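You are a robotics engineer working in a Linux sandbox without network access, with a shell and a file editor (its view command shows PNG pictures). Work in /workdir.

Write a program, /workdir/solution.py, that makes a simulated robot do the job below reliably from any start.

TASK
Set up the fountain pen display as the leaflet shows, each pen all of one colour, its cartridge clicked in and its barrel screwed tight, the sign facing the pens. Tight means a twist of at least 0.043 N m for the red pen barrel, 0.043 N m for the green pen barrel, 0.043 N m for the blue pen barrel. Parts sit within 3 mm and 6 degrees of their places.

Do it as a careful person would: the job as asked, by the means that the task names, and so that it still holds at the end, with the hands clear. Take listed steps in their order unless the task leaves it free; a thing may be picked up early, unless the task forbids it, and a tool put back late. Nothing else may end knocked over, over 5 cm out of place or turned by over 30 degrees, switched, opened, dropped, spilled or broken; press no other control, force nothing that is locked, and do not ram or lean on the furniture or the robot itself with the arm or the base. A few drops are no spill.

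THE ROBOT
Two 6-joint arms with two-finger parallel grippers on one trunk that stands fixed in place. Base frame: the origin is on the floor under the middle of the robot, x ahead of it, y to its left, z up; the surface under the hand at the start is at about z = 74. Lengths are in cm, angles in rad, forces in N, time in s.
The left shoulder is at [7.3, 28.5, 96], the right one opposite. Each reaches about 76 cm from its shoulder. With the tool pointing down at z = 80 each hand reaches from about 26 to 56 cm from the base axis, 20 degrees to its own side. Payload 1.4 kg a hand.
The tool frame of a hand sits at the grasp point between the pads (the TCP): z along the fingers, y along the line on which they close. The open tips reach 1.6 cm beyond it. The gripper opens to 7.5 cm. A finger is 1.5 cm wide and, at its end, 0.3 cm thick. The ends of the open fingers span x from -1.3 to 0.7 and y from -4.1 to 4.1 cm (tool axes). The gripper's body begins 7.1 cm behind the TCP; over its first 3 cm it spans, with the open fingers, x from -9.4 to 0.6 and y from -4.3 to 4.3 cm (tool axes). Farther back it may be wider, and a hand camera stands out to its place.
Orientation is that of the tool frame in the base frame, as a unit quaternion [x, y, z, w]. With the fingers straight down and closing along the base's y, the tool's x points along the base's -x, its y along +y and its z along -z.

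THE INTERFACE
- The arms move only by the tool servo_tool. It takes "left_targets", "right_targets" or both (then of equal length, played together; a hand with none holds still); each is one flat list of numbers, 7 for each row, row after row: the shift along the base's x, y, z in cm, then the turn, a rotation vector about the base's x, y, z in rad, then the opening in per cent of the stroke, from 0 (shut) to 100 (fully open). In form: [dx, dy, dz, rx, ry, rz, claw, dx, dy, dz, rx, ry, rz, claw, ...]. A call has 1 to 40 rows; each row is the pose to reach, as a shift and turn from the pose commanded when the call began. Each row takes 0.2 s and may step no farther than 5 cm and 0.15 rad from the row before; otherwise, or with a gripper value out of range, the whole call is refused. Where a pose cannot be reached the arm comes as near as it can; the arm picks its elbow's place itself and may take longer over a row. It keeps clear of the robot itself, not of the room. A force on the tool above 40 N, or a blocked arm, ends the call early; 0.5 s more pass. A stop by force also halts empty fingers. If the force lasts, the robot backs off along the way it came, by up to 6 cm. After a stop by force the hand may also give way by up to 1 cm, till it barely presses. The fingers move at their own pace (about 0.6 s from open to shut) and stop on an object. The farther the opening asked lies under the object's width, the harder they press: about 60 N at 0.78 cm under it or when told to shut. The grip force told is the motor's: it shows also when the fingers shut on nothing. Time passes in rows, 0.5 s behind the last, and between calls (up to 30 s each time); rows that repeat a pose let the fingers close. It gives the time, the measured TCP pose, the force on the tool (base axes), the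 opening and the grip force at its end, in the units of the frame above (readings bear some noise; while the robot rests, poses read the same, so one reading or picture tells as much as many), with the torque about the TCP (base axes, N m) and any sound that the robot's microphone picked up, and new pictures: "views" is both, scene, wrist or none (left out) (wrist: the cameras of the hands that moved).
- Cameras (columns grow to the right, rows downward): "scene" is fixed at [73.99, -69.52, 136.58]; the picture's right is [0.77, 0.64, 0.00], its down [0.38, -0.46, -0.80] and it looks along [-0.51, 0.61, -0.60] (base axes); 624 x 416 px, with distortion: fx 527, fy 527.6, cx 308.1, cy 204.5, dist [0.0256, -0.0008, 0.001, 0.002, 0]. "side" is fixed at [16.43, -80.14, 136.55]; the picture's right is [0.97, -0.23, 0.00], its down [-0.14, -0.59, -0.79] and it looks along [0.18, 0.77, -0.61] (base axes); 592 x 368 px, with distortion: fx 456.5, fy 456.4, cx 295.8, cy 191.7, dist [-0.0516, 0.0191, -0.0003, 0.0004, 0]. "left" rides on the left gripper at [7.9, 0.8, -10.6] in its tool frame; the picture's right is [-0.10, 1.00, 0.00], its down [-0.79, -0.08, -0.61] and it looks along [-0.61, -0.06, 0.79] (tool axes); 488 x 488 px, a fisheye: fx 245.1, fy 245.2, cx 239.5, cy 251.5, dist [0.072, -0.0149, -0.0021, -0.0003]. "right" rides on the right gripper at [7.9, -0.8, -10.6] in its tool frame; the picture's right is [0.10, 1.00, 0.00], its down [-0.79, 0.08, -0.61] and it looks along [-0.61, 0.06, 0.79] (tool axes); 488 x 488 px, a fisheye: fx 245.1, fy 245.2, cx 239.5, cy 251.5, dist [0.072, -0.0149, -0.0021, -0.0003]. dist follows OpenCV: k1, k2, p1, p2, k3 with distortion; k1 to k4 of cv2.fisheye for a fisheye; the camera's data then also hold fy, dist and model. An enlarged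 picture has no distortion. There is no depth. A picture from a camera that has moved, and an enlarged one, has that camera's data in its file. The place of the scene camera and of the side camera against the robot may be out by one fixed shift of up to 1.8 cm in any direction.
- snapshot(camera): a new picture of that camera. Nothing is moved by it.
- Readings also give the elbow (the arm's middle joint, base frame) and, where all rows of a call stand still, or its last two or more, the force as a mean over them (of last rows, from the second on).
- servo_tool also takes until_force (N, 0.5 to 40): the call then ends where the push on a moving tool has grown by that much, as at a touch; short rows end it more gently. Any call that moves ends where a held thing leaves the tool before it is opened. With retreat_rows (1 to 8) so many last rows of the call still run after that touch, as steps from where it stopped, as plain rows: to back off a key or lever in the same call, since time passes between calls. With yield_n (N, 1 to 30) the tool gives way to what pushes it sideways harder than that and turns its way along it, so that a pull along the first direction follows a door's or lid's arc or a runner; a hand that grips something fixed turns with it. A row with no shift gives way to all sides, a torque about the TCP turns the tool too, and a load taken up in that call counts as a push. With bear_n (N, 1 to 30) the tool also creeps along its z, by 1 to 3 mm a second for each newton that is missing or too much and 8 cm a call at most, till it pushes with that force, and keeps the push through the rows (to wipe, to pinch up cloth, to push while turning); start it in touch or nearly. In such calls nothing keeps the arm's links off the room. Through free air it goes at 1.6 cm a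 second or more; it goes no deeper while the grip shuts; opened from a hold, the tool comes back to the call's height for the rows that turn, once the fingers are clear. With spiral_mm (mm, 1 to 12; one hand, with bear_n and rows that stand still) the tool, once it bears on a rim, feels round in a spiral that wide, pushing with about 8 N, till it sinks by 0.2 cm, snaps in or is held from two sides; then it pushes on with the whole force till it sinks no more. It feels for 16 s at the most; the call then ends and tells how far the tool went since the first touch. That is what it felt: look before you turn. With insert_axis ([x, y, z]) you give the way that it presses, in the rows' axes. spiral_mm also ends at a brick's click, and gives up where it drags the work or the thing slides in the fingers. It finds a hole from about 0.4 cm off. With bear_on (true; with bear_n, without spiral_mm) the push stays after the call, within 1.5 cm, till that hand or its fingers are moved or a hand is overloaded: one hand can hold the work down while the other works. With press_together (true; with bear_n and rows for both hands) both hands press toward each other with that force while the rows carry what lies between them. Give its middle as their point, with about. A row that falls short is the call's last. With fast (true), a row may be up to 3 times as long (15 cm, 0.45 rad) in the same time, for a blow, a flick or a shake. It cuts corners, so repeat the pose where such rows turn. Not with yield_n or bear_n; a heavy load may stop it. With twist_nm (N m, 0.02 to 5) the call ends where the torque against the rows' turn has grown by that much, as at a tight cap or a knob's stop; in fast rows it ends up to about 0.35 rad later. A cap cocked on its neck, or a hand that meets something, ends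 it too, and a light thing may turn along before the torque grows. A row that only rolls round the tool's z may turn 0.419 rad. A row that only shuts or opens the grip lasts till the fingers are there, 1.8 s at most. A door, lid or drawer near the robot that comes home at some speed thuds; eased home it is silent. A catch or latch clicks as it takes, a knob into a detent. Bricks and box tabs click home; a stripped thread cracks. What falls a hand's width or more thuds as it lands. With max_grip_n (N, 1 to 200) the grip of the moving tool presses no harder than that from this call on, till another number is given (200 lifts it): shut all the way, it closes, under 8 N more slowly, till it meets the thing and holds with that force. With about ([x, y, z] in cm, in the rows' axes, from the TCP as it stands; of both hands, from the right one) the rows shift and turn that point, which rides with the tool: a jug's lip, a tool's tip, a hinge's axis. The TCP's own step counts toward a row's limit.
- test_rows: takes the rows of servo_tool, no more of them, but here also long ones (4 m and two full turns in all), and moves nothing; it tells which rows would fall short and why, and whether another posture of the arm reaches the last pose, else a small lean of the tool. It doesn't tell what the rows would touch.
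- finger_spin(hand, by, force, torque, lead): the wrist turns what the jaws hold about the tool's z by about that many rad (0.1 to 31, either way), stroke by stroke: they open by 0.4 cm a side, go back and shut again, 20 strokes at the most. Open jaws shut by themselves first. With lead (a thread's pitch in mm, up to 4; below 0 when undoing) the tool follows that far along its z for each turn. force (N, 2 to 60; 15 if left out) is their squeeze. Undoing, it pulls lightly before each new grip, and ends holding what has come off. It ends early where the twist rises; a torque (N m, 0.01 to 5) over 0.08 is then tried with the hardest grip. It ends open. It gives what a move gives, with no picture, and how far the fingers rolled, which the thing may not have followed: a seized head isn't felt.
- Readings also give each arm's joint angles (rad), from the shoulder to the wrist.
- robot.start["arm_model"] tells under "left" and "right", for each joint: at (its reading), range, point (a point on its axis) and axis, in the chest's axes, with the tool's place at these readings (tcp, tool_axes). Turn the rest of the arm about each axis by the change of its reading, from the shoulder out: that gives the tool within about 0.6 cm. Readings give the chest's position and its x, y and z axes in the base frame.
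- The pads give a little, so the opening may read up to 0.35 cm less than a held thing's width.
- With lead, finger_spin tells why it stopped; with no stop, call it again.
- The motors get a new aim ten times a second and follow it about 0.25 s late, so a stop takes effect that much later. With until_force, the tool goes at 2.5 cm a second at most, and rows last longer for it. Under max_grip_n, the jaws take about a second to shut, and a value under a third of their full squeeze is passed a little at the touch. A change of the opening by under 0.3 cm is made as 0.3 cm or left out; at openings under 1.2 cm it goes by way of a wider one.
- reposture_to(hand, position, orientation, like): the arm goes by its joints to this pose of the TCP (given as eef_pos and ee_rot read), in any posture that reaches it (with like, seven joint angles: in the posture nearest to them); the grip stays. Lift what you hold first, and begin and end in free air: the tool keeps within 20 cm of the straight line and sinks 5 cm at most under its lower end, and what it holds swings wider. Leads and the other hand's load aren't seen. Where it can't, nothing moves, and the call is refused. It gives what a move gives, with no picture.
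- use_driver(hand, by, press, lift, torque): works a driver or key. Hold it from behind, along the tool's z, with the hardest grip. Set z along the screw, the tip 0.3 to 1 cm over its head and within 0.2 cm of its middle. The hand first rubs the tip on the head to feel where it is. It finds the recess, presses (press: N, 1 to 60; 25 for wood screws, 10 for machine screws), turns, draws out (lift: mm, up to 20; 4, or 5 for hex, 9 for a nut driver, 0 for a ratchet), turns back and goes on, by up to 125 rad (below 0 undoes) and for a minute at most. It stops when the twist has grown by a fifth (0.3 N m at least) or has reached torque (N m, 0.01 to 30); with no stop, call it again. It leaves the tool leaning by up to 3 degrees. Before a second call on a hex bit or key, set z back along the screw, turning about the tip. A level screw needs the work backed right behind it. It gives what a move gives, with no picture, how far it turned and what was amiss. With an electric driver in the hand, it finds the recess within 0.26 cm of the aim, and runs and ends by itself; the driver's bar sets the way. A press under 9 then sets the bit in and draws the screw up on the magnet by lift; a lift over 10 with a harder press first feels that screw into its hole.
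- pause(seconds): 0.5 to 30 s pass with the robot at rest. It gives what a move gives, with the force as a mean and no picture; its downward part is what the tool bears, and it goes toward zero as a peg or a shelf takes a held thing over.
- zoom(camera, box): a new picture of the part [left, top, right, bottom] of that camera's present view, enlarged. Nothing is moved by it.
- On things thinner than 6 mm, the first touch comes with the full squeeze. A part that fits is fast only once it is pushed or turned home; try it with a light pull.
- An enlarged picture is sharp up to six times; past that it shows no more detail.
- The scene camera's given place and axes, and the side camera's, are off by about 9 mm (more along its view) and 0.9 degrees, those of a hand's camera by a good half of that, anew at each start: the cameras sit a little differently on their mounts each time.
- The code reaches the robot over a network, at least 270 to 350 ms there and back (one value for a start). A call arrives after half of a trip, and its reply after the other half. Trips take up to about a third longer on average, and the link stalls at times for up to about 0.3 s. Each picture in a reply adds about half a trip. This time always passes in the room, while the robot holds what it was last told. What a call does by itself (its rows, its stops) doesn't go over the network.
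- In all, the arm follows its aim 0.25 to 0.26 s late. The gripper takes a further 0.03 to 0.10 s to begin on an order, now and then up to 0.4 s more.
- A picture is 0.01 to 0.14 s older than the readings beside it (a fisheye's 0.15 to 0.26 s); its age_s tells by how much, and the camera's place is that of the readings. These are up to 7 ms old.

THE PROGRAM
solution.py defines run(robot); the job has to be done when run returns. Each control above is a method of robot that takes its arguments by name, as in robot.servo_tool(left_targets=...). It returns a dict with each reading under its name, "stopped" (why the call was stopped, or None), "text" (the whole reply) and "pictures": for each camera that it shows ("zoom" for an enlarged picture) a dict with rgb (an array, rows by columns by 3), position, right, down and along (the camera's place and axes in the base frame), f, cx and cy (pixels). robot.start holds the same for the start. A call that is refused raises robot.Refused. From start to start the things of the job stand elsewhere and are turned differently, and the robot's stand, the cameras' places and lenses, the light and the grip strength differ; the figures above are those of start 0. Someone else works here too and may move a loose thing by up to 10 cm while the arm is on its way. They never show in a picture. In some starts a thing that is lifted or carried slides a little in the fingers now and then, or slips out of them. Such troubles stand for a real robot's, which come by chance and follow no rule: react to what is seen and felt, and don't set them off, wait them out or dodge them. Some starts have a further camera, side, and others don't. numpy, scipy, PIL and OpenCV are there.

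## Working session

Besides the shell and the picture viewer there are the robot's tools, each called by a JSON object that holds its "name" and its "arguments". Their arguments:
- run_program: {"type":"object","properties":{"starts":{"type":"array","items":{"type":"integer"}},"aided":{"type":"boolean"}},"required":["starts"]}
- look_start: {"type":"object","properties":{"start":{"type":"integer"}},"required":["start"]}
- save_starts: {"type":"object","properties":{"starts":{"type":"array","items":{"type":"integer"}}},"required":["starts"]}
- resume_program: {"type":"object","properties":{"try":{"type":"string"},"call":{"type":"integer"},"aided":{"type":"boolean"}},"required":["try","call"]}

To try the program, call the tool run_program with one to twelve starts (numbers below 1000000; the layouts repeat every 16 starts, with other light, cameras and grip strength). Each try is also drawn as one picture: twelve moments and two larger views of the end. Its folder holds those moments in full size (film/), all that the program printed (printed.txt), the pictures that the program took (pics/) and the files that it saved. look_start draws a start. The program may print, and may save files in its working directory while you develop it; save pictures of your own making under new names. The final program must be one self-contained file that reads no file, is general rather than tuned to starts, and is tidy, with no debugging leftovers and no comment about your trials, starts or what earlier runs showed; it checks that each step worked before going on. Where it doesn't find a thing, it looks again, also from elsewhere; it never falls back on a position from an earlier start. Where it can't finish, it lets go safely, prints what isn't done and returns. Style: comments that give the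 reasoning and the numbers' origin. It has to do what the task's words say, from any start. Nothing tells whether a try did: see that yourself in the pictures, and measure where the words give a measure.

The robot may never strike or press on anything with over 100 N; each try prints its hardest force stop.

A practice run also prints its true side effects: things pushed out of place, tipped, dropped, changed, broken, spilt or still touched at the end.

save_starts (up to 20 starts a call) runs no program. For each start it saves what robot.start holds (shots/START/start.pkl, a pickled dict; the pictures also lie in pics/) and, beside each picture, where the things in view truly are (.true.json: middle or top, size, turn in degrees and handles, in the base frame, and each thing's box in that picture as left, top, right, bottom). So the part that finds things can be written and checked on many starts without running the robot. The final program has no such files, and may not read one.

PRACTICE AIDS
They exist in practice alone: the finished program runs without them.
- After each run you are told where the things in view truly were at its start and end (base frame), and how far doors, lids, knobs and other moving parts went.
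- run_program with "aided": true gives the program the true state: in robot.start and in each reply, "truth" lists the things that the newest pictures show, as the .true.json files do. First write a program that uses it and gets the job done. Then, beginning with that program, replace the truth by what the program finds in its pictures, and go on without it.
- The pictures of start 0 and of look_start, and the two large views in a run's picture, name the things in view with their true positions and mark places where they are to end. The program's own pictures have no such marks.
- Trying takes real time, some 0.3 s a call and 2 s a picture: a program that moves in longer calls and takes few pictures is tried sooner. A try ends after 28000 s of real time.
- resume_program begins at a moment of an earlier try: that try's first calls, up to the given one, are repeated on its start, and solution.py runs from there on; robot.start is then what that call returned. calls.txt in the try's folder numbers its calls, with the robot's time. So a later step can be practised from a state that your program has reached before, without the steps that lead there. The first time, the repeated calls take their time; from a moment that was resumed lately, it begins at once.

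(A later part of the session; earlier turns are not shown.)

```bash
cd /workdir && cat src/75_look.py
```

```text
# ----------------------------------------------------------------------------------------------
# Getting about and finding things.
# ----------------------------------------------------------------------------------------------


class Lookout:
    def __init__(self, robot):
        self.world = World(robot)
        self.planner, self.colours_known = Planner(self.world), False

    def way(self, arm, angles):
        stops = self.planner.route(arm, angles)
        return np.vstack([arm.sweep(a, b) for a, b in zip(stops, stops[1:])])

    def travel(self, arm, angles):
        arm.follow(self.way(arm, angles))
        # Far from its limits, the arm is sure to keep its posture when it is sent to a pose.
        if arm.adrift and arm.solve(arm.chain.fk(angles))[1] > 0.15:
            arm.anchor(angles)
        # The arm is so soft that what holds it up seldom stops the call. By itself it lags 2 cm at most.
        if norm((arm.pose() - arm.chain.fk(angles))[:3, 3]) > 4:
            raise Trouble(f"something is in the way of the {arm.name} arm")

    @staticmethod
    def parking(arm):
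        """Out to its own side, where it hides little and is out of the other arm's way."""
        side = np.sign(arm.chain.base[1, 3])
        return arm.solve(placed(aimed(0.9 * side, 0), (23, 50 * side, 99)))[0]

    def parked(self, arm):
        return np.abs(self.parking(arm) - arm.angles()).max() < 0.15

    def park(self, arm):
        if not self.parked(arm):
            self.travel(arm, self.parking(arm))

    def nearest_arms(self, point):
        return sorted(self.world.arms, key=lambda arm: norm(arm.chain.base[:3, 3] - point))

    def go_and_see(self, arm, point, **options):
        """Point the hand's camera at a place. False if the arm cannot."""
        self.park(self.world.other(arm))
        angles = self.planner.viewpoint(arm, point, **options)
        if angles is not None:
            self.travel(arm, angles)
        return angles is not None

    def look(self, eye, things, points=None, margin=1.0):
        """Take an enlarged picture and learn from it. Tells for each thing whether it was seen."""
        world = self.world
        view = world.picture(eye, things[-1].corners() if points is None else points, margin)
        if eye in world.arms:
            world.see_fingers(eye, view)
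        for block in world.blocks():
            if block not in things:
                world.observe(eye, view, block, 0.8, widen=False)
        return [world.observe(eye, view, thing) for thing in things]

    def seen_anyhow(self, part):
        """Whether a hand still feels a part, or a fixed camera sees it and none misses it."""
        if part.parent in self.world.arms and part.parent.gap > 0.15:
            return True
        seen = [self.look(eye, [part], margin=3.0)[0] for eye in self.world.fixed]
        return True in seen and False not in seen

    def sees(self, part):
        """Whether a part is where it is believed to be."""
        for arm in self.nearest_arms(part.middle()):
            if self.go_and_see(arm, part.middle(), ignore=[part], distance=18):
                if isinstance(part.parent, Thing):
                    self.recognise(arm, self.world.picture(arm), part.parent.block())
                seen = self.look(arm, [part], margin=4)[0]
                if seen:
                    return True
                if seen is False:
                    break
        return self.seen_anyhow(part)

    def stands(self, part):
        """Whether a lost part stands in its seat after all, on the rim of that, or still in its holder."""
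        world, last, known = self.world, (part.parent, part.node.value), part.known
        places = [(part.base, part.seat), (part.base, shift(z=part.entry) @ part.seat), part.home]
        for parent, T in filter(None, places):
            world.put(part, parent, T, variances(0.04, 0.04, 0.3, 0.02, 0.02, 0.03))
            if self.sees(part):
                return True
        world.put(part, *last, variances(1, 1, 1, 0.2, 0.2, 0.2))
        part.known = known
        return False

    def spot(self, eye, view, thing):
        """Search a whole picture for a thing, and make sure of it in an enlarged one.
        A rod may have fallen on a block."""
        world = self.world
        for block in [None] + (world.blocks() if isinstance(thing, Rod) else []):
            for x, y, yaw, _ in world.candidates(eye, view, thing, 2, block):
                T = shift(z=top_of(block) - TABLE) @ thing.resting(x, y, yaw)
                corners = np.vstack([apply(T @ local, box_corners(low, high)) for local, low, high in thing.boxes])
                if world.locate(eye, world.picture(eye, corners, 3.0), thing, block):
                    return True
        return False

    def find(self, things):
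        """Find things anywhere on the table: from the fixed cameras, then with the hands'.
        What is not found is left unknown."""
        world, missing = self.world, [thing for thing in things if thing.patches]
        last = [(*thing.middle()[:2], TABLE) for thing in things if thing.known]
        for thing in things:
            thing.known = False

        def search(eye):
            view = world.picture(eye)
            for thing in list(missing):
                if self.spot(eye, view, thing):
                    missing.remove(thing)
                    self.furnish(thing)
            return not missing

        for arm in world.arms:
            self.park(arm)
        if any(search(eye) for eye in world.fixed):
            return
        # What they cannot see lies behind something, so the hands look down from all over.
        places = np.array(last + [(x, y, TABLE) for x in (58, 36) for y in (24, 42, 6, -12, -30, -45)])
        for place in sorted(places, key=lambda place: min([norm(place - point) for point in last], default=0)):
            arm = self.nearest_arms(place)[0]
            if self.go_and_see(arm, place, distance=24, lowest=90, steep=True) and search(arm):
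                return

    def furnish(self, holder):
        """What stands in a holder is known as soon as the holder is."""
        world = self.world
        if holder is world.nib_holder and not world.sign.known:
            world.sign.home = holder, holder.SIGN
            world.put(world.sign, *world.sign.home, variances(0.05, 0.05, 0.03, 0.03, 0.005, 0.005))
        if holder is world.barrel_holder and not world.barrels["red"].known:
            self.set_out(world.barrels, COLOURS)
            self.set_out(world.cartridges, COLOURS)

    def set_out(self, parts, order):
        holder = self.world.barrel_holder
        for colour, x in zip(order, holder.PLACES):
            part = parts[colour]
            part.home = holder, shift(x, *part.in_holder)
            self.world.put(part, *part.home, variances(0.03, 0.03, 0.02, 0.012, 0.012, 0.1))

    def read_colours(self, eye):
        """Which way round the barrel holder stands, and which colour where in it. False if the
        picture leaves a doubt."""
        world, holder = self.world, self.world.barrel_holder
        view = world.picture(eye, np.vstack([holder.corners(), holder.middle() + 9 * EZ]))
        if not world.observe(eye, view, holder):
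            return False
        for _ in range(2):
            clear = all([self.vote(eye, view, parts) for parts in (world.barrels, world.cartridges)])
            fits = [world.fit(eye, view, rod, False) for rod in (*world.barrels.values(), *world.cartridges.values())]
            if clear and sum(fit.agree > 0.6 for fit in fits) >= 4:
                return True
            world.turn_round(holder)
        return False

    def vote(self, eye, view, parts):
        """Set a row of rods out by the shades at their places. Tells whether those are clear."""
        world, holder, rod, votes = self.world, self.world.barrel_holder, parts["red"], []
        for x in holder.PLACES:
            points = np.add((x, *rod.in_holder), np.outer(np.linspace(0.35, 0.7, 8) * rod.length, EZ))
            shades = view.shades(view.pixels(apply(inv(eye.camera()) @ holder.pose(), points)), world.table_colour[eye])
            votes.append({colour: int(np.sum(shades == SHADES.index(colour))) for colour in COLOURS})
        tally = sorted((sum(vote[colour] for vote, colour in zip(votes, order)), order)
                       for order in itertools.permutations(COLOURS))
        self.set_out(parts, tally[-1][1])
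        return tally[-1][0] >= tally[-2][0] + 5

    def recognise(self, eye, view, block):
        """Learn from a known block how a camera stands, however far out that is."""
        world = self.world
        if world.observe(eye, view, block, 0.85, widen=False):
            return True
        fit = world.search(eye, view, block, 0.8)
        if fit is None:
            return False
        if world.surprise(eye, block, fit) > 6 and eye in world.arms:
            if self.track(block):
                return self.recognise(eye, view, block)
            eye.unsettle(0.7)
        if world.surprise(eye, block, fit) > 6:
            return False
        world.learn(eye, block, fit)
        return True

    def track(self, block):
        """The blocks are loose. If a fixed camera misses one, it is found anew; tells whether it had moved."""
        world, before = self.world, block.pose()
        for eye in world.fixed:
            if world.observe(eye, world.picture(eye, block.corners(), 3), block, 0.7):
                break
            if self.spot(eye, world.picture(eye), block):
                break
        # The barrel holder's plate looks the same either way round.
        if block is world.barrel_holder and block.pose()[:3, 0] @ before[:3, 0] < 0:
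            world.turn_round(block)
        return norm(gap_between(before, block.pose()) * (1, 1, 1, 0, 0, 10)) > 1

    def calibrate(self, arm):
        """The joints read some degrees wrong. Views of the blocks from four sides tell by how much."""
        world, sides = self.world, []
        holders = sorted((world.nib_holder, world.barrel_holder), key=lambda h: norm(h.middle() - arm.chain.base[:3, 3]))
        for turn in range(8):
            target = holders[0] if turn in (1, 2, 5) else world.stand
            if not self.go_and_see(arm, target.middle(), ignore=[target], distance=26 + 2 * turn % 6, unlike=sides,
                                   lowest=93, bent=len(sides) < 3):
                continue
            view = world.picture(arm)
            world.see_fingers(arm, view)
            if self.recognise(arm, view, target):
                for block in (world.stand, *holders):
                    if block is not target:
                        world.observe(arm, view, block, 0.85, widen=False)
                self.look(arm, [target])
                if target is world.barrel_holder and not self.colours_known:
                    self.colours_known = self.read_colours(arm)
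                sides.append(unit(target.middle() - arm.camera()[:3, 3]))
            if len(sides) == 4:
                return
        if not sides:
            raise Trouble(f"the {arm.name} hand's camera does not find the stand")

    def survey(self):
        world = self.world
        for arm in world.arms:
            world.see_fingers(arm, arm.lens)
        # Till all is found, the hands keep above the tallest part and short of the leaflet.
        self.planner.unexplored = [(HERE, (60, -70, TABLE), (90, 70, 101)), (HERE, (14, -70, TABLE), (90, 70, 85))]
        blocks = [world.stand, world.barrel_holder, world.nib_holder]
        self.find(blocks + [world.leaflet])
        for block in blocks:
            if not block.known:
                raise Trouble(f"cannot find the {block.name}")
        if world.leaflet.known:
            del self.planner.unexplored[0]
        for eye in world.fixed:
            self.recognise(eye, world.picture(eye, world.stand.corners(), 5), world.stand)
        self.colours_known = any(self.read_colours(eye) for eye in world.fixed)
        for arm in world.arms:
            self.calibrate(arm)
        for arm in self.nearest_arms(world.barrel_holder.middle()) * 2:
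            if not self.colours_known and self.go_and_see(arm, world.barrel_holder.middle(), ignore=world.things):
                self.colours_known = self.read_colours(arm)
        if not self.colours_known:
            raise Trouble("cannot tell the colours in the barrel holder")
        self.find([world.bottle, *world.nibs.values()])
        self.planner.unexplored.pop()
```

```bash
cd /workdir && dev/F 038_start161 478 570 | grep -v "sees stand" | cut -c1-130; echo ......; dev/F 038_start163 430 456 | cut -c1-130;  echo ......; dev/F 038_start174 315 337 | cut -c1-130
```

```text
 228 437 left sees blue nib unit 0.84/79 d [-0 0 0.1] r [-0 0.2 -0.1]
 229 437 right roll 19.6
 229 437 right sees blue nib unit 0.86/112 d [-1.7 -1.7 0.1] r [-0 0.3 -0.2]
 229 437 > close_in right [-0.85 -1.17 0.68] 0.15
 230 442 right 11 rows at [35.4 6.8 94.7] miss mm [-0.3 -0.6 -1.8]
 231 442 right roll 1.5
 231 442 right sees blue nib unit 0.88/72 d [-0.1 0.2 0.3] r [-0 0.1 0.1]
 232 444 right 7 rows at [35.2 6.9 94.9] miss mm [-1.9 -0 0.1]
 233 444 right roll 0.4
 233 444 right sees blue nib unit 0.90/73 d [0.1 0 0.1] r [-0 0 0.1]
 233 444 > close_in right [-0.95 -1.29 0.78] 0.12
 234 447 right 7 rows at [36 7.8 94.4] miss mm [-0.6 0.3 -0.2]
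 235 447 right roll 0.6
 235 447 right sees blue nib unit 0.95/73 d [0 0 0.1] r [-0 0 0.1]
 236 450 right 9 rows at [36 7.7 94.3] miss mm [0 -1 -1.2]
 237 450 right roll 0.5
 237 450 right sees blue nib unit 0.92/73 d [-0.1 0.1 0.1] r [-0 0 0]
 238 454 right 9 rows at [36 7.7 94.3] miss mm [-0 -0.8 -0.5]
 239 454 right roll 0.7
 239 454 right sees blue nib unit 0.92/73 d [-0.1 0.1 0.1] r [-0 0 0]
 240 457 right 9 rows at [36 7.8 94.3] miss mm [0.1 -0.3 -0.4]
 241 457 right roll 0.3
 241 457 right sees blue nib unit 0.93/73 d [-0 0 0.1] r [-0 0 0]
 241 457 > shut_on right blue nib unit grip(tilt 45 w 1.11 span 1.11 c 0.7)
 242 459 right grip (0, 45) -> gap 1.44 force 43.6
 242 459 TROUBLE the right hand shut to 1.44 cm on the blue nib unit
 242 459 > recover blue nib unit 1
 242 459 > free_hands blue nib unit
 242 459 > back_off right
 244 462 right grip (2.6399999999999997,) -> gap 2.64 force 0.0
 246 465 right 11 rows at [33.6 4.3 96.7] miss mm [1 1.1 0.6]
 246 465 > back_off left
 249 470 left 11 rows at [35.3 13.9 95.5] miss mm [0.5 -1.2 0.5]
 249 470 > track stand
 250 470 > track nib holder
 251 470 scene sees nib holder 1.00/215 d [-0 0 0] r [0 -0 0]
 251 470 > track barrel holder
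 253 470 left sees blue nib unit 0.94/78 d [0 0 -0.1] r [0.1 -0.1 0]
 253 470 > install blue nib unit
 253 470 > fetch blue nib unit
 253 470 > hand_over left blue nib unit {(<sol.Grip object at 0x7fb466694590>, 2): np.float64(1.538030527052563), (<sol.Grip objec
 255 482 right 27 rows at [22.9 -49.7 98.8] miss mm [-1.2 2.6 -1.6]
 256 488 left 21 rows at [37.7 10.1 94.1] miss mm [-3.4 1.3 1.2]
 257 488 left sees blue nib unit 0.96/78 d [-0.1 -0.1 0] r [0 -0.2 0]
 259 496 right 28 rows at [33.5 3.1 94.7] miss mm [2.8 0.1 -0.2]
 260 496 left sees blue nib unit 0.98/78 d [-0.1 -0 0.1] r [0.1 -0.1 0]
 261 496 right sees blue nib unit 0.90/125 d [-0.5 -0.1 0.2] r [-0.1 0.2 -0.4]
 261 496 > close_in right [-0.85 -1.35 0.08] 0.15
 262 499 right 8 rows at [35.3 6.3 94.7] miss mm [-0.9 -0.4 2.1]
 263 499 right sees blue nib unit 0.88/125 d [0.6 0.2 -0.2] r [-0 0.1 -0]
 264 502 right 7 rows at [35.3 6.4 94.4] miss mm [-0.5 -0 -1.5]
 265 502 right roll -0.1
 265 502 right sees blue nib unit 0.90/125 d [-0.3 -0.2 -0.3] r [0 0 -0]
 265 502 > close_in right [-0.95 -1.5 0.08] 0.12
 266 505 right 7 rows at [36 7.4 94.5] miss mm [-0.1 0.2 0.9]
 267 505 right sees blue nib unit 0.89/125 d [0.1 0 -0] r [0 0 -0]
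 267 505 > shut_on right blue nib unit grip(tilt 38 w 1.11 span 1.11 c 0.4)
 268 508 right grip (0, 45) -> gap 1.00 force 45.0
 268 508 > let_go left 1.00
 269 509 left grip (2.15,) -> gap 2.16 force 0.1
 270 512 left 11 rows at [38.5 11.2 99] miss mm [-0.4 0.8 -1.6]
 271 512 right sees blue nib unit 0.97/70 d [-0.1 0.8 1.3] r [0.8 1.5 0.1]
 271 512 > set_in right blue nib unit
 272 517 left 18 rows at [23.1 50.1 99.1] miss mm [0.8 0.6 0.8]
 273 521 right 16 rows at [46.2 -0.9 87.3] miss mm [-1.9 0.4 1.6]
 274 521 right sees blue nib unit 0.94/98 d [0 0 -0.3] r [-0 -0.1 0.1]
 275 521 right sees blue nib unit 0.95/88 d [-0 -0 0] r [-0 0 -0]
 276 521 scene sees nib holder 1.00/70 d [0 -0 0] r [0 0 0]
 276 521 scene roll -3.6
 276 521 scene sees blue nib unit 0.82/60 d [-0.1 0.1 0.1] r [-0.1 -0.1 0.2]
 277 521 side roll 1.9
 277 521 side sees blue nib unit 0.96/60 d [0.1 -0 -0] r [-0.1 -0.1 0.1]
 277 521 > land right blue nib unit
 277 521 > close_in right [0 0 1.5] 0.12
 278 526 right 6 rows at [46.7 -1 85.5] miss mm [2.2 0.3 3.4]
......
 204 382 left roll 0.1
 204 382 left sees blue nib unit 0.87/87 d [-0 0 -0.2] r [-0.1 -0.1 -0]
 205 385 left 6 rows at [44.9 20.3 75.7] miss mm [0.4 0.2 2.8]
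 205 385 > shut_on left blue nib unit grip(tilt -102 w 1.26 span 1.26 c 0.1)
 206 387 left grip (0, 45) -> gap 1.16 force 44.7
 207 390 left 9 rows at [44.3 20.4 79.6] miss mm [-4 0.1 -5.4]
 208 390 left sees nib holder 1.00/25 d [0.4 -0.3 -0.1] r [-0.1 0.1 0]
 208 390 left sees blue nib unit 0.85/62 d [0.1 -1.5 -0.3] r [0.1 0.3 -0.1]
 208 390 > hand_over left blue nib unit {(<sol.Grip object at 0x7f59f7a14590>, 0): np.float64(0.7346938775510203), (<sol.Grip obje
 209 396 left 20 rows at [50.1 10 94] miss mm [1 0.3 0.4]
 210 396 left sees blue nib unit 0.90/66 d [-0.2 -2 3.4] r [-1.8 -3.7 -0]
 212 404 right 30 rows at [48.5 0.7 93.9] miss mm [0.5 0.1 4]
 213 404 left sees blue nib unit 0.93/66 d [0 0 -0] r [-0 0 -0.1]
 214 404 right roll 1.8
 214 404 right sees blue nib unit 0.85/112 d [0.7 -2.6 0.6] r [1.2 3.4 -0.1]
 214 404 > close_in right [-0.35 -1.56 -0.07] 0.15
 215 408 right 8 rows at [49.7 4.6 93.5] miss mm [-1.8 -0.4 -1]
 216 408 right sees blue nib unit 0.85/106 d [0.4 -0.7 -1] r [0.1 0 -0.1]
 216 408 > close_in right [-0.39 -1.74 -0.08] 0.12
 217 411 right 7 rows at [50.1 5.7 93.5] miss mm [-0.1 -0.4 -1.2]
 218 411 right sees blue nib unit 0.83/106 d [0.5 -0.2 -0.2] r [0.1 0 0]
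 218 411 > shut_on right blue nib unit grip(tilt -0 w 1.11 span 1.11 c 0.2)
 219 414 right grip (0, 45) -> gap 1.43 force 42.6
 219 414 TROUBLE the right hand shut to 1.43 cm on the blue nib unit
 219 414 > recover blue nib unit 1
 219 414 > free_hands blue nib unit
......
 145 278 > hand_over left red nib unit {(<sol.Grip object at 0x7f454a8cc590>, 0): np.float64(0.7346938775510203), (<sol.Grip objec
 147 290 left 31 rows at [44.1 9.9 82.6] miss mm [0.8 -1 6.1]
 148 290 left MISSES red nib unit 0.40/40
 150 300 right 25 rows at [46.4 1.3 86.4] miss mm [4.1 -0.4 1.9]
 152 300 > close_in right [0.29 -1.45 0.6] 0.15
 153 304 right 8 rows at [45.4 5.1 84.7] miss mm [2.6 1.8 0.9]
 155 307 right 8 rows at [45.2 4.9 84.8] miss mm [0.8 -0.1 1.5]
 156 307 right sees red nib unit 0.62/18 d [1.2 -0.3 0.1] r [0.6 0.3 -0.1]
 157 310 right 7 rows at [45 4.9 84.5] miss mm [-0.4 0 -0.3]
 159 314 right 9 rows at [45.1 4.9 84.7] miss mm [0.1 0.2 0.8]
 160 314 > close_in right [0.32 -1.63 0.65] 0.12
 161 317 right 7 rows at [44.7 5.8 83.9] miss mm [-1.4 -1.8 -2.5]
 163 320 right 9 rows at [44.8 6.1 84.2] miss mm [-0.3 1.2 0.5]
 165 323 right 9 rows at [44.8 6 84.2] miss mm [-0.4 0.2 0.2]
 167 326 right 9 rows at [45 6 84.1] miss mm [0.9 0.2 -0.3]
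 168 326 > shut_on right red nib unit grip(tilt 20 w 1.11 span 1.11 c 0.0)
 169 329 right grip (0, 45) -> gap 1.43 force 40.0
 169 329 TROUBLE the right hand shut to 1.43 cm on the red nib unit
 169 329 > recover red nib unit 2
```

```bash
cd /workdir && dev/F 038_start174 240 315 | grep -v "sees stand" | cut -c1-130; dev/V 038_start174 3 0.8 144 148 151 156 162 168
```

```text
 105 199 > reach_for left red nib unit grip(tilt -78 w 1.26 span 1.26 c 0.1) 2.76
 106 208 right 22 rows at [22.8 -49.8 98.9] miss mm [-1.8 1.5 -1.4]
 107 214 left 16 rows at [43 21 81.6] miss mm [3 -0.7 2.5]
 108 214 left sees red nib unit 0.94/129 d [1.2 -1.1 -0.3] r [-0.7 -0.2 1.1]
 108 214 > close_in left [0 0 1.6] 0.25
 109 218 left 9 rows at [43 21.1 78.1] miss mm [2.6 0.8 1.6]
 110 218 left sees red nib unit 0.86/129 d [0.3 0.2 -0.5] r [-0.1 -0.1 -0.6]
 111 220 left 7 rows at [42.7 21 77.7] miss mm [0.1 0.3 -1.4]
 112 220 left roll -10.0
 112 220 left sees red nib unit 0.70/133 d [0.1 -0.3 0.1] r [-0.3 -0.1 0.6]
 113 223 left 7 rows at [42.5 21 75.8] miss mm [-1.4 0.1 4.9]
 113 223 > shut_on left red nib unit grip(tilt -78 w 1.26 span 1.26 c 0.1)
 114 225 left grip (0, 45) -> gap 1.19 force 41.3
 115 228 !! servo_tool stopped in row 10 (left hand): the held thing left the tool; the commanded pose is now the measured one sto
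 115 228 STOCK left
 115 228 TROUBLE the left arm did not get there: stopped in row 10 (left hand): the held thing left the tool; the commanded pose i
 115 228 > recover red nib unit 1
 115 228 > free_hands red nib unit
 115 228 > back_off left
 117 231 left grip (1.2,) -> gap 1.19 force 0.0
 119 235 left 11 rows at [42 21 84.8] miss mm [-2.4 -0.4 -2.9]
 119 235 > track stand
 120 235 > track nib holder
 121 235 scene sees nib holder 1.00/210 d [-0 0 0] r [-0 -0 0]
 121 235 > track barrel holder
 122 235 > stands red nib unit
 122 235 > sees red nib unit
 122 235 > go_and_see right [39.31 -21.64 78.48]
 123 242 left 16 rows at [23 49.8 99] miss mm [-0.2 -2 0.2]
 124 243 ANCHOR left False [0.1 -2.1 -0.1] [-6 -9 10 -4 -2 -5]
 125 248 right 16 rows at [41.2 -20.1 85.7] miss mm [2.9 3 2.4]
 126 248 > recognise right <sol.View object at 0x7f455f903c50> stand
 127 248 right MISSES red nib unit 0.27/105
 128 248 scene MISSES red nib unit 0.07/105
 129 248 side MISSES red nib unit 0.12/105
 129 248 > sees red nib unit
 129 248 > go_and_see right [39.34 -21.69 79.72]
 130 252 right 2 rows at [40.6 -20.5 86.2] miss mm [-3.2 0.4 -4.7]
 131 252 > recognise right <sol.View object at 0x7f454833e670> stand
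 132 252 right MISSES red nib unit 0.20/121
 133 252 scene MISSES red nib unit 0.00/121
 134 252 side MISSES red nib unit 0.05/115
 134 252 > find [red nib unit]
 135 258 right 15 rows at [22.8 -49.9 99.2] miss mm [-1.9 1.3 2.2]
 137 258 scene sees red nib unit 0.87/91 d [-0.3 -0.5 0.5] r [0.2 -0.2 0.8]
 137 258 > install red nib unit
 137 258 > fetch red nib unit
 137 258 > pick left red nib unit grip(tilt 102 w 1.26 span 1.26 c 0.6) 2.76
 137 258 > reach_for left red nib unit grip(tilt 102 w 1.26 span 1.26 c 0.6) 2.76
 138 267 left 20 rows at [43.5 17.7 81.6] miss mm [1 -0.8 1.6]
 139 267 left roll -1.3
 139 267 left sees red nib unit 0.79/91 d [0.1 -1.2 -2.2] r [-0.7 -0.3 -0]
 139 267 > close_in left [0 0 1.6] 0.25
 140 270 left 8 rows at [43.3 17.6 78] miss mm [0.1 0.5 -0]
 141 270 left MISSES nib holder 0.75/45
 141 270 left roll -0.3
 141 270 left sees red nib unit 0.73/91 d [-0 -0.3 0.2] r [0 -0.2 0]
 142 274 left 7 rows at [43.4 17.6 76.1] miss mm [0.9 0.4 6.3]
 142 274 > shut_on left red nib unit grip(tilt 102 w 1.26 span 1.26 c 0.6)
 143 276 left grip (0, 45) -> gap 1.27 force 42.1
 144 278 left 9 rows at [43 17.8 79.9] miss mm [-3.2 1.9 -4.8]
 145 278 left MISSES red nib unit 0.36/42
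 145 278 > hand_over left red nib unit {(<sol.Grip object at 0x7f454a8cc590>, 0): np.float64(0.7346938775510203), (<sol.Grip objecls: cannot access '/workdir/runs/038_start174/ov/0144_*': No such file or directory
```

View /workdir/dev/a.png

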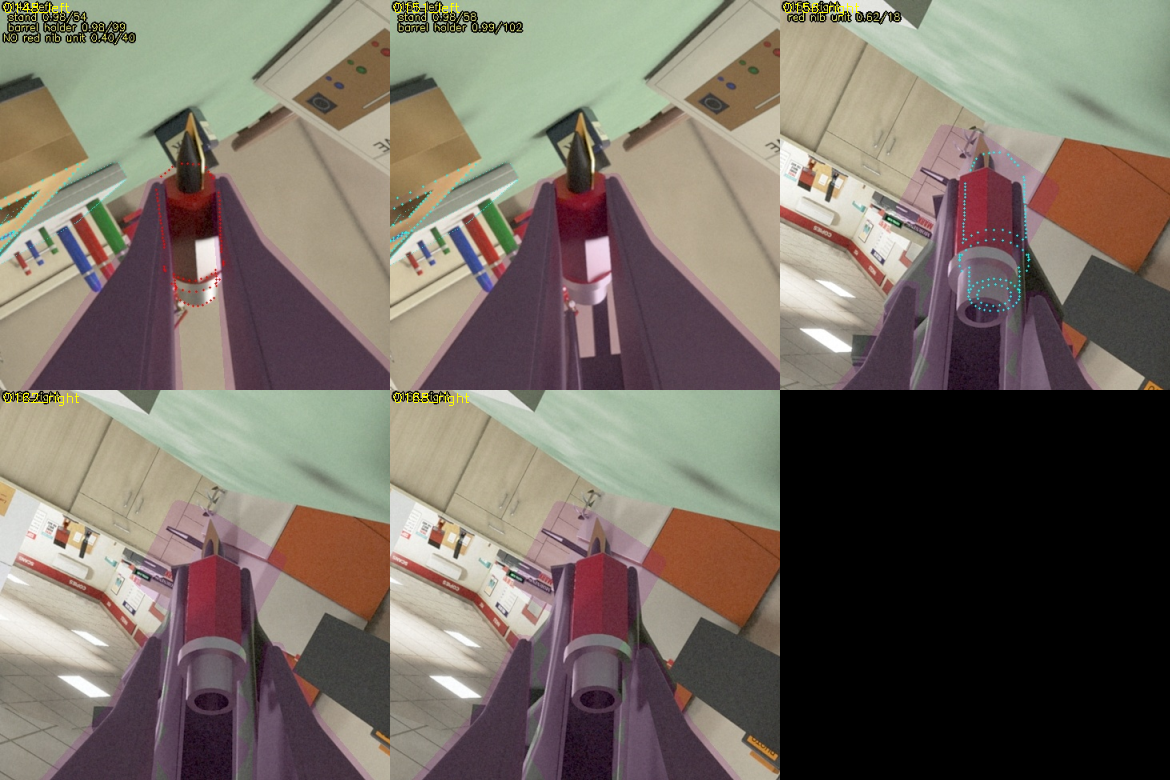

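```bash
cd /workdir && cat src/60_world.py; sed -n 1,58p src/38_hand.py
```

```text
# ----------------------------------------------------------------------------------------------
# The world as the robot believes it to be, and looking at it.
# ----------------------------------------------------------------------------------------------


def table_hull(shades):
    """Where the table is in a view from above. It is convex: outside the hull of its colour is floor."""
    green = cv2.erode((shades == SHADES.index("table")).astype(np.uint8), np.ones((5, 5)))
    _, labels, stats, _ = cv2.connectedComponentsWithStats(green)
    if len(stats) < 2:
        return green
    large = 1 + np.flatnonzero(stats[1:, 4] > 0.08 * stats[1:, 4].max())
    hull = cv2.convexHull(cv2.findNonZero(np.isin(labels, large).astype(np.uint8)))
    return cv2.fillConvexPoly(np.zeros_like(green), hull, 1)


class FixedCamera:
    def __init__(self, robot, name, belief):
        self.name, self.lens = name, View(robot.start["pictures"][name])
        self.mount = belief.add(self.lens.told, variances(1.2, 1.2, 1.7, 0.014, 0.014, 0.014))

    def camera(self):
        return self.mount.value

    def camera_nodes(self):
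        return [self.mount]


class World:
    AREA = (14, 84, -62, 62)  # the part of the table that the arms can get at: x and y, from and to

    def __init__(self, robot):
        self.robot, self.belief = robot, Belief()
        self.arms = [Arm(robot, side, self.belief) for side in ("left", "right")]
        self.fixed = [FixedCamera(robot, name, self.belief) for name in ("scene", "side")
                      if name in robot.start["pictures"]]
        self.stand, self.leaflet = Stand("stand"), Leaflet("leaflet")
        self.nib_holder, self.barrel_holder = NibHolder("nib holder"), BarrelHolder("barrel holder")
        self.sign, self.bottle = Sign("sign"), Bottle("bottle")
        self.nibs, self.cartridges, self.barrels = ({c: kind(c) for c in COLOURS} for kind in (Nib, Cartridge, Barrel))
        self.things = [self.stand, self.nib_holder, self.barrel_holder, self.leaflet, self.sign, self.bottle,
                       *self.nibs.values(), *self.cartridges.values(), *self.barrels.values()]
        for thing in self.things:
            thing.node = self.belief.add(HERE, np.eye(6))
        self.sign.base = self.bottle.base = self.stand
        for colour, nib in self.nibs.items():
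            nib.base, nib.seat = self.stand, shift(*Stand.SOCKETS[colour], -Nib.clear)
            self.cartridges[colour].base = self.barrels[colour].base = nib
        self.table_colour = {}
        for eye in self.arms + self.fixed:
            self.prepare(eye, eye.lens)
            self.table_colour[eye] = self.sample_table(eye, eye.lens)
        top = np.max([table_hull(self.from_above(eye, eye.lens, 0, 0.5)[2]) for eye in self.fixed], axis=0)
        self.edge_map = 0.5 * cv2.distanceTransform(np.pad(top[1:-1, 1:-1], 1), cv2.DIST_L2, 3)

    def inland(self, x, y):
        """How far places lie inside the table's edge."""
        rows, columns = self.edge_map.shape
        return self.edge_map[np.clip(2 * (y - self.AREA[2]), 0, rows - 1).astype(int),
                             np.clip(2 * (x - self.AREA[0]), 0, columns - 1).astype(int)]

    def other(self, arm):
        return self.arms[1 - self.arms.index(arm)]

    def blocks(self):
        return [block for block in (self.stand, self.nib_holder, self.barrel_holder) if block.known]

    def known(self, but=()):
        return [thing for thing in self.things if thing.known and thing not in but]

    def put(self, thing, parent, T, spread):
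        """Take a thing to be at T in its parent's frame, whatever was believed before."""
        thing.parent, thing.known = parent, True
        self.belief.reset(thing.node, T, spread)

    def attach(self, thing, parent):
        """From now on a thing moves with this parent (None for the table)."""
        if parent is None:
            self.belief.restate(thing.node, thing.pose, thing.nodes())
        else:
            self.belief.restate(thing.node, lambda: inv(parent.pose()) @ thing.pose(), thing.nodes() + parent.nodes())
        thing.parent = parent

    def turn_round(self, thing):
        self.belief.restate(thing.node, lambda: thing.node.value @ thing.reversed, [thing.node])

    def sample_table(self, eye, view):
        """The table's colour in a camera: the median of what is greenish where the table must be."""
        grid = np.array([(x, y, TABLE) for x in range(30, 64, 2) for y in range(-44, 45, 2)])
        uv = view.pixels(apply(inv(eye.camera()), grid))
        rgb = view.sample(uv[view.shows(uv)])
        greenish = rgb[(rgb[:, 1] > 1.12 * rgb[:, 0]) & (rgb[:, 1] > rgb[:, 2])]
        return np.median(greenish if len(greenish) > 20 else rgb, axis=0)

    def prepare(self, eye, view, holder=None):
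        """Mark what the robot hides in a picture. The hand that holds what is looked at may well
        be behind it, and is left to cover()."""
        into = inv(eye.camera())
        view.hidden[:] = 0
        for arm in self.arms:
            hand, limbs = arm.hulls()
            doubt = math.sqrt(np.trace(self.belief.predict(
                lambda: inv(eye.camera()) @ arm.pose(), eye.camera_nodes() + arm.nodes())[1][:3, :3]))
            if arm is eye or arm is not holder:
                view.hide([apply(into, corners) for corners in hand], 0.05 + min(doubt, 1.0))
            if arm is not eye:
                view.hide([apply(into, corners) for corners in limbs], min(doubt, 1.0))

    def picture(self, eye, points=None, margin=1.0):
        """A new picture, enlarged to show these points if any are given."""
        if points is None:
            view = View(self.robot.snapshot(camera=eye.name)["pictures"][eye.name])
        else:
            P, size = apply(inv(eye.camera()), points), eye.lens.size
            uv = np.clip(eye.lens.pixels(P), 0, size)
            span = np.ptp(uv, axis=0) + 2 * margin * eye.lens.f / np.linalg.norm(P, axis=1).mean()
            half = size * np.clip((span / size).max(), 1 / 6, 0.7) / 2
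            middle = np.clip((uv.min(axis=0) + uv.max(axis=0)) / 2, half, size - half)
            box = [int(v) for v in np.r_[middle - half, middle + half]]
            view = View(self.robot.zoom(camera=eye.name, box=box)["pictures"]["zoom"])
        if eye in self.arms:
            eye.note_picture(view)
        return view

    def cover(self, thing, T):
        """A test of which points of a thing at T the other things hide."""
        boxes = [(inv(T) @ B, low, high) for other in self.known([thing]) for B, low, high in other.placed_boxes()
                 if other is not thing.parent or isinstance(thing, Part)]
        if thing.known and thing.parent in self.arms:
            boxes += [(inv(thing.node.value), hull.min(axis=0), hull.max(axis=0)) for hull in hand_hulls(thing.parent.gap)]
        return lambda points, eye: Boxes(boxes).hide(points, eye, 0.04) if boxes else np.zeros(len(points), bool)

    def expect(self, eye, thing):
        """A thing's pose in a camera's frame, and its covariance."""
        T, spread = self.belief.predict(lambda: inv(eye.camera()) @ thing.pose(), eye.camera_nodes() + thing.nodes())
        return T, spread + Belief.FLOOR

    def learn(self, eye, thing, fit):
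        self.belief.update(lambda: inv(eye.camera()) @ thing.pose(), eye.camera_nodes() + thing.nodes(), fit)

    def fit(self, eye, view, thing, widen):
        """Fit a thing where it is expected; with `widen`, also nearby in case it has shifted."""
        (T, spread), cover = self.expect(eye, thing), self.cover(thing, thing.pose())
        fit = fit_outline(view, thing.outline, T, spread, hidden=cover)
        if widen and fit.seen >= 14 and fit.agree < 0.8:
            if isinstance(thing, Rod) and not isinstance(thing.parent, Thing):
                # From afar, one end of a rod looks much like the other.
                self.turn_round(thing)
                other = fit_outline(view, thing.outline, *self.expect(eye, thing), hidden=self.cover(thing, thing.pose()))
                if other.seen >= 0.6 * fit.seen and other.agree > max(fit.agree + 0.2, 0.75):
                    return other
                self.turn_round(thing)
            before = self.belief.P.copy()
            # The hand that reaches for the sign sees it edge on, and is no judge of how it has swivelled.
            if not (isinstance(thing, Sign) and {eye, thing.parent} == set(self.arms)):
                self.belief.loosen(thing.node, thing.play(0.5))
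            # Near the end of its reach, an arm can as well be a centimetre from where it is taken to be.
            for arm in self.arms:
                if (thing in self.blocks()) if arm is eye else (thing.parent is arm and fit.agree < 0.5):
                    self.belief.loosen(arm.drift, variances(*4 * arm.DRIFT))
            spread = self.expect(eye, thing)[1]
            wider = max((fit_outline(view, thing.outline, T, spread, guess, 0.35, cover)
                         for guess in likely_poses(view, thing.outline, T, spread, cover)), key=lambda f: f.score)
            if wider.seen >= 14 and wider.agree > max(fit.agree + 0.12, 0.66):
                return wider
            self.belief.P = before
        return fit

    def observe(self, eye, view, thing, least=0.6, widen=True):
        """Learn from a picture where a thing is. True if it is seen, False if it should show and
        does not, None if too little of it could show."""
        self.prepare(eye, view, thing.parent)
        fit = self.fit(eye, view, thing, widen)
        if fit.seen < 14:
            return None
        # Past the fingers that hold it by its end, a hand's own camera misjudges a nib unit's turn.
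        if (isinstance(thing, Nib) and fit.agree > 0.5 and thing.parent is not self.stand
                and not (thing.parent is eye and thing.held_by_end())):
            cover = self.cover(thing, thing.pose())
            roll = thing.roll_in(view, fit.T, cover)
            if roll is not None:
                self.belief.loosen(thing.node, variances(0, 0, 0, 0, 0, roll / 2))
                self.learn(eye, thing, Fit(fit.T, np.eye(6)[5:] / 0.02, np.array([roll / 0.02])))
                fit = fit_outline(view, thing.outline, *self.expect(eye, thing), fit.T @ spin(2, roll), hidden=cover)
        if fit.agree < least:
            return False
        self.learn(eye, thing, fit)
        return True

    def touch(self, part, height):
        """Learn that a part rests this high over its seat."""
        def read():
            return inv(part.place()) @ part.pose()
        T = read()
        self.belief.update(read, part.nodes() + part.base.nodes(),
                           Fit(T, np.eye(6)[2:3] / 0.06, np.array([(height - T[2, 3]) / 0.06])))

    def see_fingers(self, arm, view):
        """The fingers in the hand's own picture tell how its camera is mounted."""
        def read():
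            return inv(arm.mount.value)
        T, spread = self.belief.predict(read, [arm.mount])
        view.hidden[:] = 0
        edges, spread = finger_edges(arm.gap), spread + Belief.FLOOR
        fit, unsure = fit_outline(view, lambda eye: edges, T, spread), np.trace(spread[:3, :3]) > 0.5
        # At first the camera may be two centimetres out, and a fit to one finger alone must not be believed.
        if unsure and fit.agree < 0.85:
            fit = max((fit_outline(view, lambda eye: edges, T, spread, guess, 0.5)
                       for guess in likely_poses(view, lambda eye: edges, T, spread)), key=lambda f: f.score)
        if fit.agree > 0.8 and fit.seen > 60 if unsure else fit.agree > 0.6:
            self.belief.update(read, [arm.mount], fit)

    def from_above(self, eye, view, height, grain):
        """A grid over the table at some height, and the shade that the picture shows at each point."""
        x0, x1, y0, y1 = self.AREA
        x, y = np.meshgrid(np.arange(x0, x1, grain), np.arange(y0, y1, grain))
        uv = view.pixels(apply(inv(eye.camera()), np.stack([x, y, np.full(x.shape, TABLE + height)], -1)))
        return x, y, view.shades(uv, self.table_colour[eye])

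    def candidates(self, eye, view, thing, count, block=None):
        """The likeliest places and turns of a thing on the table, or on a block, from its patches."""
        self.prepare(eye, view)
        view.hide([apply(inv(eye.camera()) @ T, box_corners(low, high)) for other in self.known([thing, block])
                   for T, low, high in other.placed_boxes()], 0.1)
        x, y, shades = self.from_above(eye, view, top_of(block) - TABLE + thing.plane, thing.grain)
        self.prepare(eye, view)
        if block is None:
            unseen = cv2.dilate(table_hull(shades), np.ones((5, 5))) == 0
        else:
            unseen = Boxes(block.placed_boxes()).distance(np.stack([x, y, np.full(x.shape, top_of(block))], -1)) > 2
        unseen |= shades == SHADES.index("unseen")
        layers = {shade: np.where(unseen, 0.7 if shade == "table" else 0.2, shades == SHADES.index(shade))
                  .astype(np.float32) for shade, _, _ in thing.patches}
        size = math.ceil(1.2 * np.abs([area for _, _, area in thing.patches]).max() / thing.grain) + 3
        u, v = np.meshgrid(*[np.arange(-size, size + 1) * thing.grain] * 2)
        best, best_yaw = np.full(x.shape, -9, np.float32), np.zeros(x.shape)
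        for yaw in thing.yaws:
            a, b = u * math.cos(yaw) + v * math.sin(yaw), v * math.cos(yaw) - u * math.sin(yaw)
            kernels = dict.fromkeys(layers, 0.0)
            for shade, weight, (a0, a1, b0, b1) in thing.patches:
                inside = (a >= a0) & (a <= a1) & (b >= b0) & (b <= b1)
                kernels[shade] = kernels[shade] + weight * inside / inside.sum()
            score = sum(cv2.filter2D(layers[shade], -1, kernel.astype(np.float32)) for shade, kernel in kernels.items())
            best_yaw[score > best] = yaw
            best = np.maximum(best, score)
        found = []
        while len(found) < count and best.max() > 0.33:
            k = np.unravel_index(best.argmax(), best.shape)
            found.append((x[k], y[k], best_yaw[k], float(best[k])))
            best[np.hypot(x - x[k], y - y[k]) < 0.45 * size * thing.grain] = -9
        return found

    def marked(self, eye, view, thing, T):
        """The share of a thing's visible marks that have their shade, when it is at T in the camera's frame."""
        if not thing.marks:
            return 1.0
        shades = view.shades(view.pixels(apply(T, [point for point, _ in thing.marks])), self.table_colour[eye])
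        hits = [SHADES[k] in allowed for k, (_, allowed) in zip(shades, thing.marks) if SHADES[k] != "unseen"]
        return float(np.mean(hits)) if hits else 0.0

    def search(self, eye, view, thing, least, block=None):
        """Look for a thing anywhere on the table, or on a block. Its best fit, or None."""
        camera = self.belief.predict(eye.camera, eye.camera_nodes())[1]
        into, places, best = inv(eye.camera()), self.candidates(eye, view, thing, 3, block), Fit(HERE)

        def resting(place, turned, aside=(0, 0)):
            return shift(*aside, top_of(block) - TABLE) @ thing.resting(*place[:2], place[2] + turned)

        def better(T, reach):
            spread = thing.doubt(T, 2.0, 0.2) + carried(into @ T, camera) + Belief.FLOOR
            fit = fit_outline(view, thing.outline, into @ T, spread, None, reach, self.cover(thing, T))
            good = fit.agree > least and fit.score > best.score and self.marked(eye, view, thing, fit.T) >= 0.5
            return fit if good else best

        # The patches place a thing only roughly, so the fit starts from several sides of that,
        # and then from where the outline already lies well.
        for k in range(7):
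            aside = (k > 0) * thing.reach * np.array([math.cos(2.1 * k + k // 4), math.sin(2.1 * k + k // 4)])
            for place, turned in itertools.product(places, thing.turns):
                if best.agree < 0.9 and (k == 0 or place[3] > 0.6 * places[0][3]):
                    best = better(resting(place, turned, aside), thing.reach)
        for place, turned in itertools.product(places[:1], thing.turns):
            if best.agree < 0.85:
                T = resting(place, turned)
                for guess in likely_poses(view, thing.outline, into @ T, thing.doubt(T, thing.reach, 0.15), self.cover(thing, T)):
                    best = better(eye.camera() @ guess, 0.35)
        if best.count and math.pi in thing.turns:
            best = better(eye.camera() @ best.T @ thing.reversed, thing.reach / 2)
        return best if best.count > 20 else None

    def surprise(self, eye, thing, fit):
        return self.belief.surprise(lambda: inv(eye.camera()) @ thing.pose(), eye.camera_nodes() + thing.nodes(), fit)

    def locate(self, eye, view, thing, block=None):
        """Search for a thing and take it to be where it is found, unless that is inside another."""
        fit = self.search(eye, view, thing, thing.sure, block)
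        if fit is None:
            return False
        T, (_, low, high) = shift(z=top_of(block) - TABLE) @ thing.settled(eye.camera() @ fit.T), thing.boxes[0]
        others = [box for other in self.known([thing]) if other.block() is not thing for box in other.placed_boxes()]
        if others and Boxes(others).distance(apply(T, np.add(low, high) / 2)) < np.subtract(high, low).min() / 2 - 1:
            return False
        self.put(thing, None, T, thing.doubt(T, 10, 0.5))
        self.learn(eye, thing, fit)
        if block is not None:
            self.attach(thing, block)
        return True


# ----------------------------------------------------------------------------------------------
# The hand's shape, in the tool frame.
# ----------------------------------------------------------------------------------------------

STROKE = 7.5
DOWN = pose(np.diag([-1.0, 1, -1]))
FRONT, BACK, TIP = 0.62, -0.5, 1.6  # a finger's end: its x (the camera is at the front) and its z
PAD = np.array([0, 0, TIP - 0.5])   # where small things are held
FINGER_Z = [-5.5, -4.6, -3.3, -1.0, TIP]
FINGER_BACK = [-9.5, -9.5, -5.6, -2.9, BACK]
FINGER_THICK = [2.45, 2.25, 1.72, 0.77, 0.29]


def finger_balls():
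    """Balls (x, y, z, radius) that fill the +y finger of a shut hand."""
    balls, z = [], TIP - 0.15
    while z > -5.5:
        r = np.interp(z, FINGER_Z, FINGER_THICK) / 2
        back, front = np.interp(z, FINGER_Z, FINGER_BACK) + r, FRONT - r
        balls += [(x, r, z, r) for x in np.linspace(back, front, min(6, 2 + int((front - back) / (2.2 * r))))]
        z -= 1.9 * r
    return np.array(balls)


def fill(low, high, size):
    """Balls that cover a box, about `size` apart."""
    span = np.subtract(high, low)
    count = np.ceil(span / size).astype(int)
    cell = span / count
    return np.array([np.r_[low + cell * (np.array(k) + 0.5), 0.42 * norm(cell)] for k in np.ndindex(*count)])


FINGER = finger_balls()
# Rails, motor, camera and its stick. The radii include 0.4 cm for the doubt in the hand's lean.
BODY = np.vstack([fill((-9.5, -4.4, -9.0), (FRONT, 4.4, -5.5), 3.5), [(-4.4, 0, z, 3.2) for z in (-11, -14, -17)],
                  [(8.9, 0, -11.8, 2.3)], [(x, 0, -11.9, 1.0) for x in (-0.5, 1.5, 3.5, 5.5)]]) + (0, 0, 0, 0.4)
# Balls on the joint frames of the upper arm, the forearm and the wrist with its side motor.
LIMBS = {1: [(0, 0, z, 4.6) for z in (6, 13, 20, 26.4)],
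         2: [(-0.24 * z, 0, z, 4.2) for z in (5, 10, 15, 20, 24.5)],
         3: [(-4.0, 0, 3.5, 3.8), (-4.5, 0, 7.4, 3.8)]}


def hand_balls(gap):
    finger = FINGER + (0, gap / 2, 0, 0)
    return np.vstack([finger, finger * (1, -1, 1, 1), BODY])


def hand_hulls(gap):
    """Convex pieces of the hand, as corner lists: what it hides in a picture."""
    rings = [[(x, gap / 2 + y, z) for x in (np.interp(z, FINGER_Z, FINGER_BACK), FRONT)
              for y in (0, np.interp(z, FINGER_Z, FINGER_THICK))] for z in (-5.5, -4.6, -3.3, -2.1, -1, -0.1, 0.8, TIP)]
    fingers = [np.array(a + b) * (1, side, 1) for a, b in zip(rings, rings[1:]) for side in (-1, 1)]
    return fingers + [box_corners((-9.5, -4.4, -9), (FRONT, 4.4, -5.5)), box_corners((-7.3, -3, -20), (-1.5, 3, -9))]


def finger_edges(gap):
```

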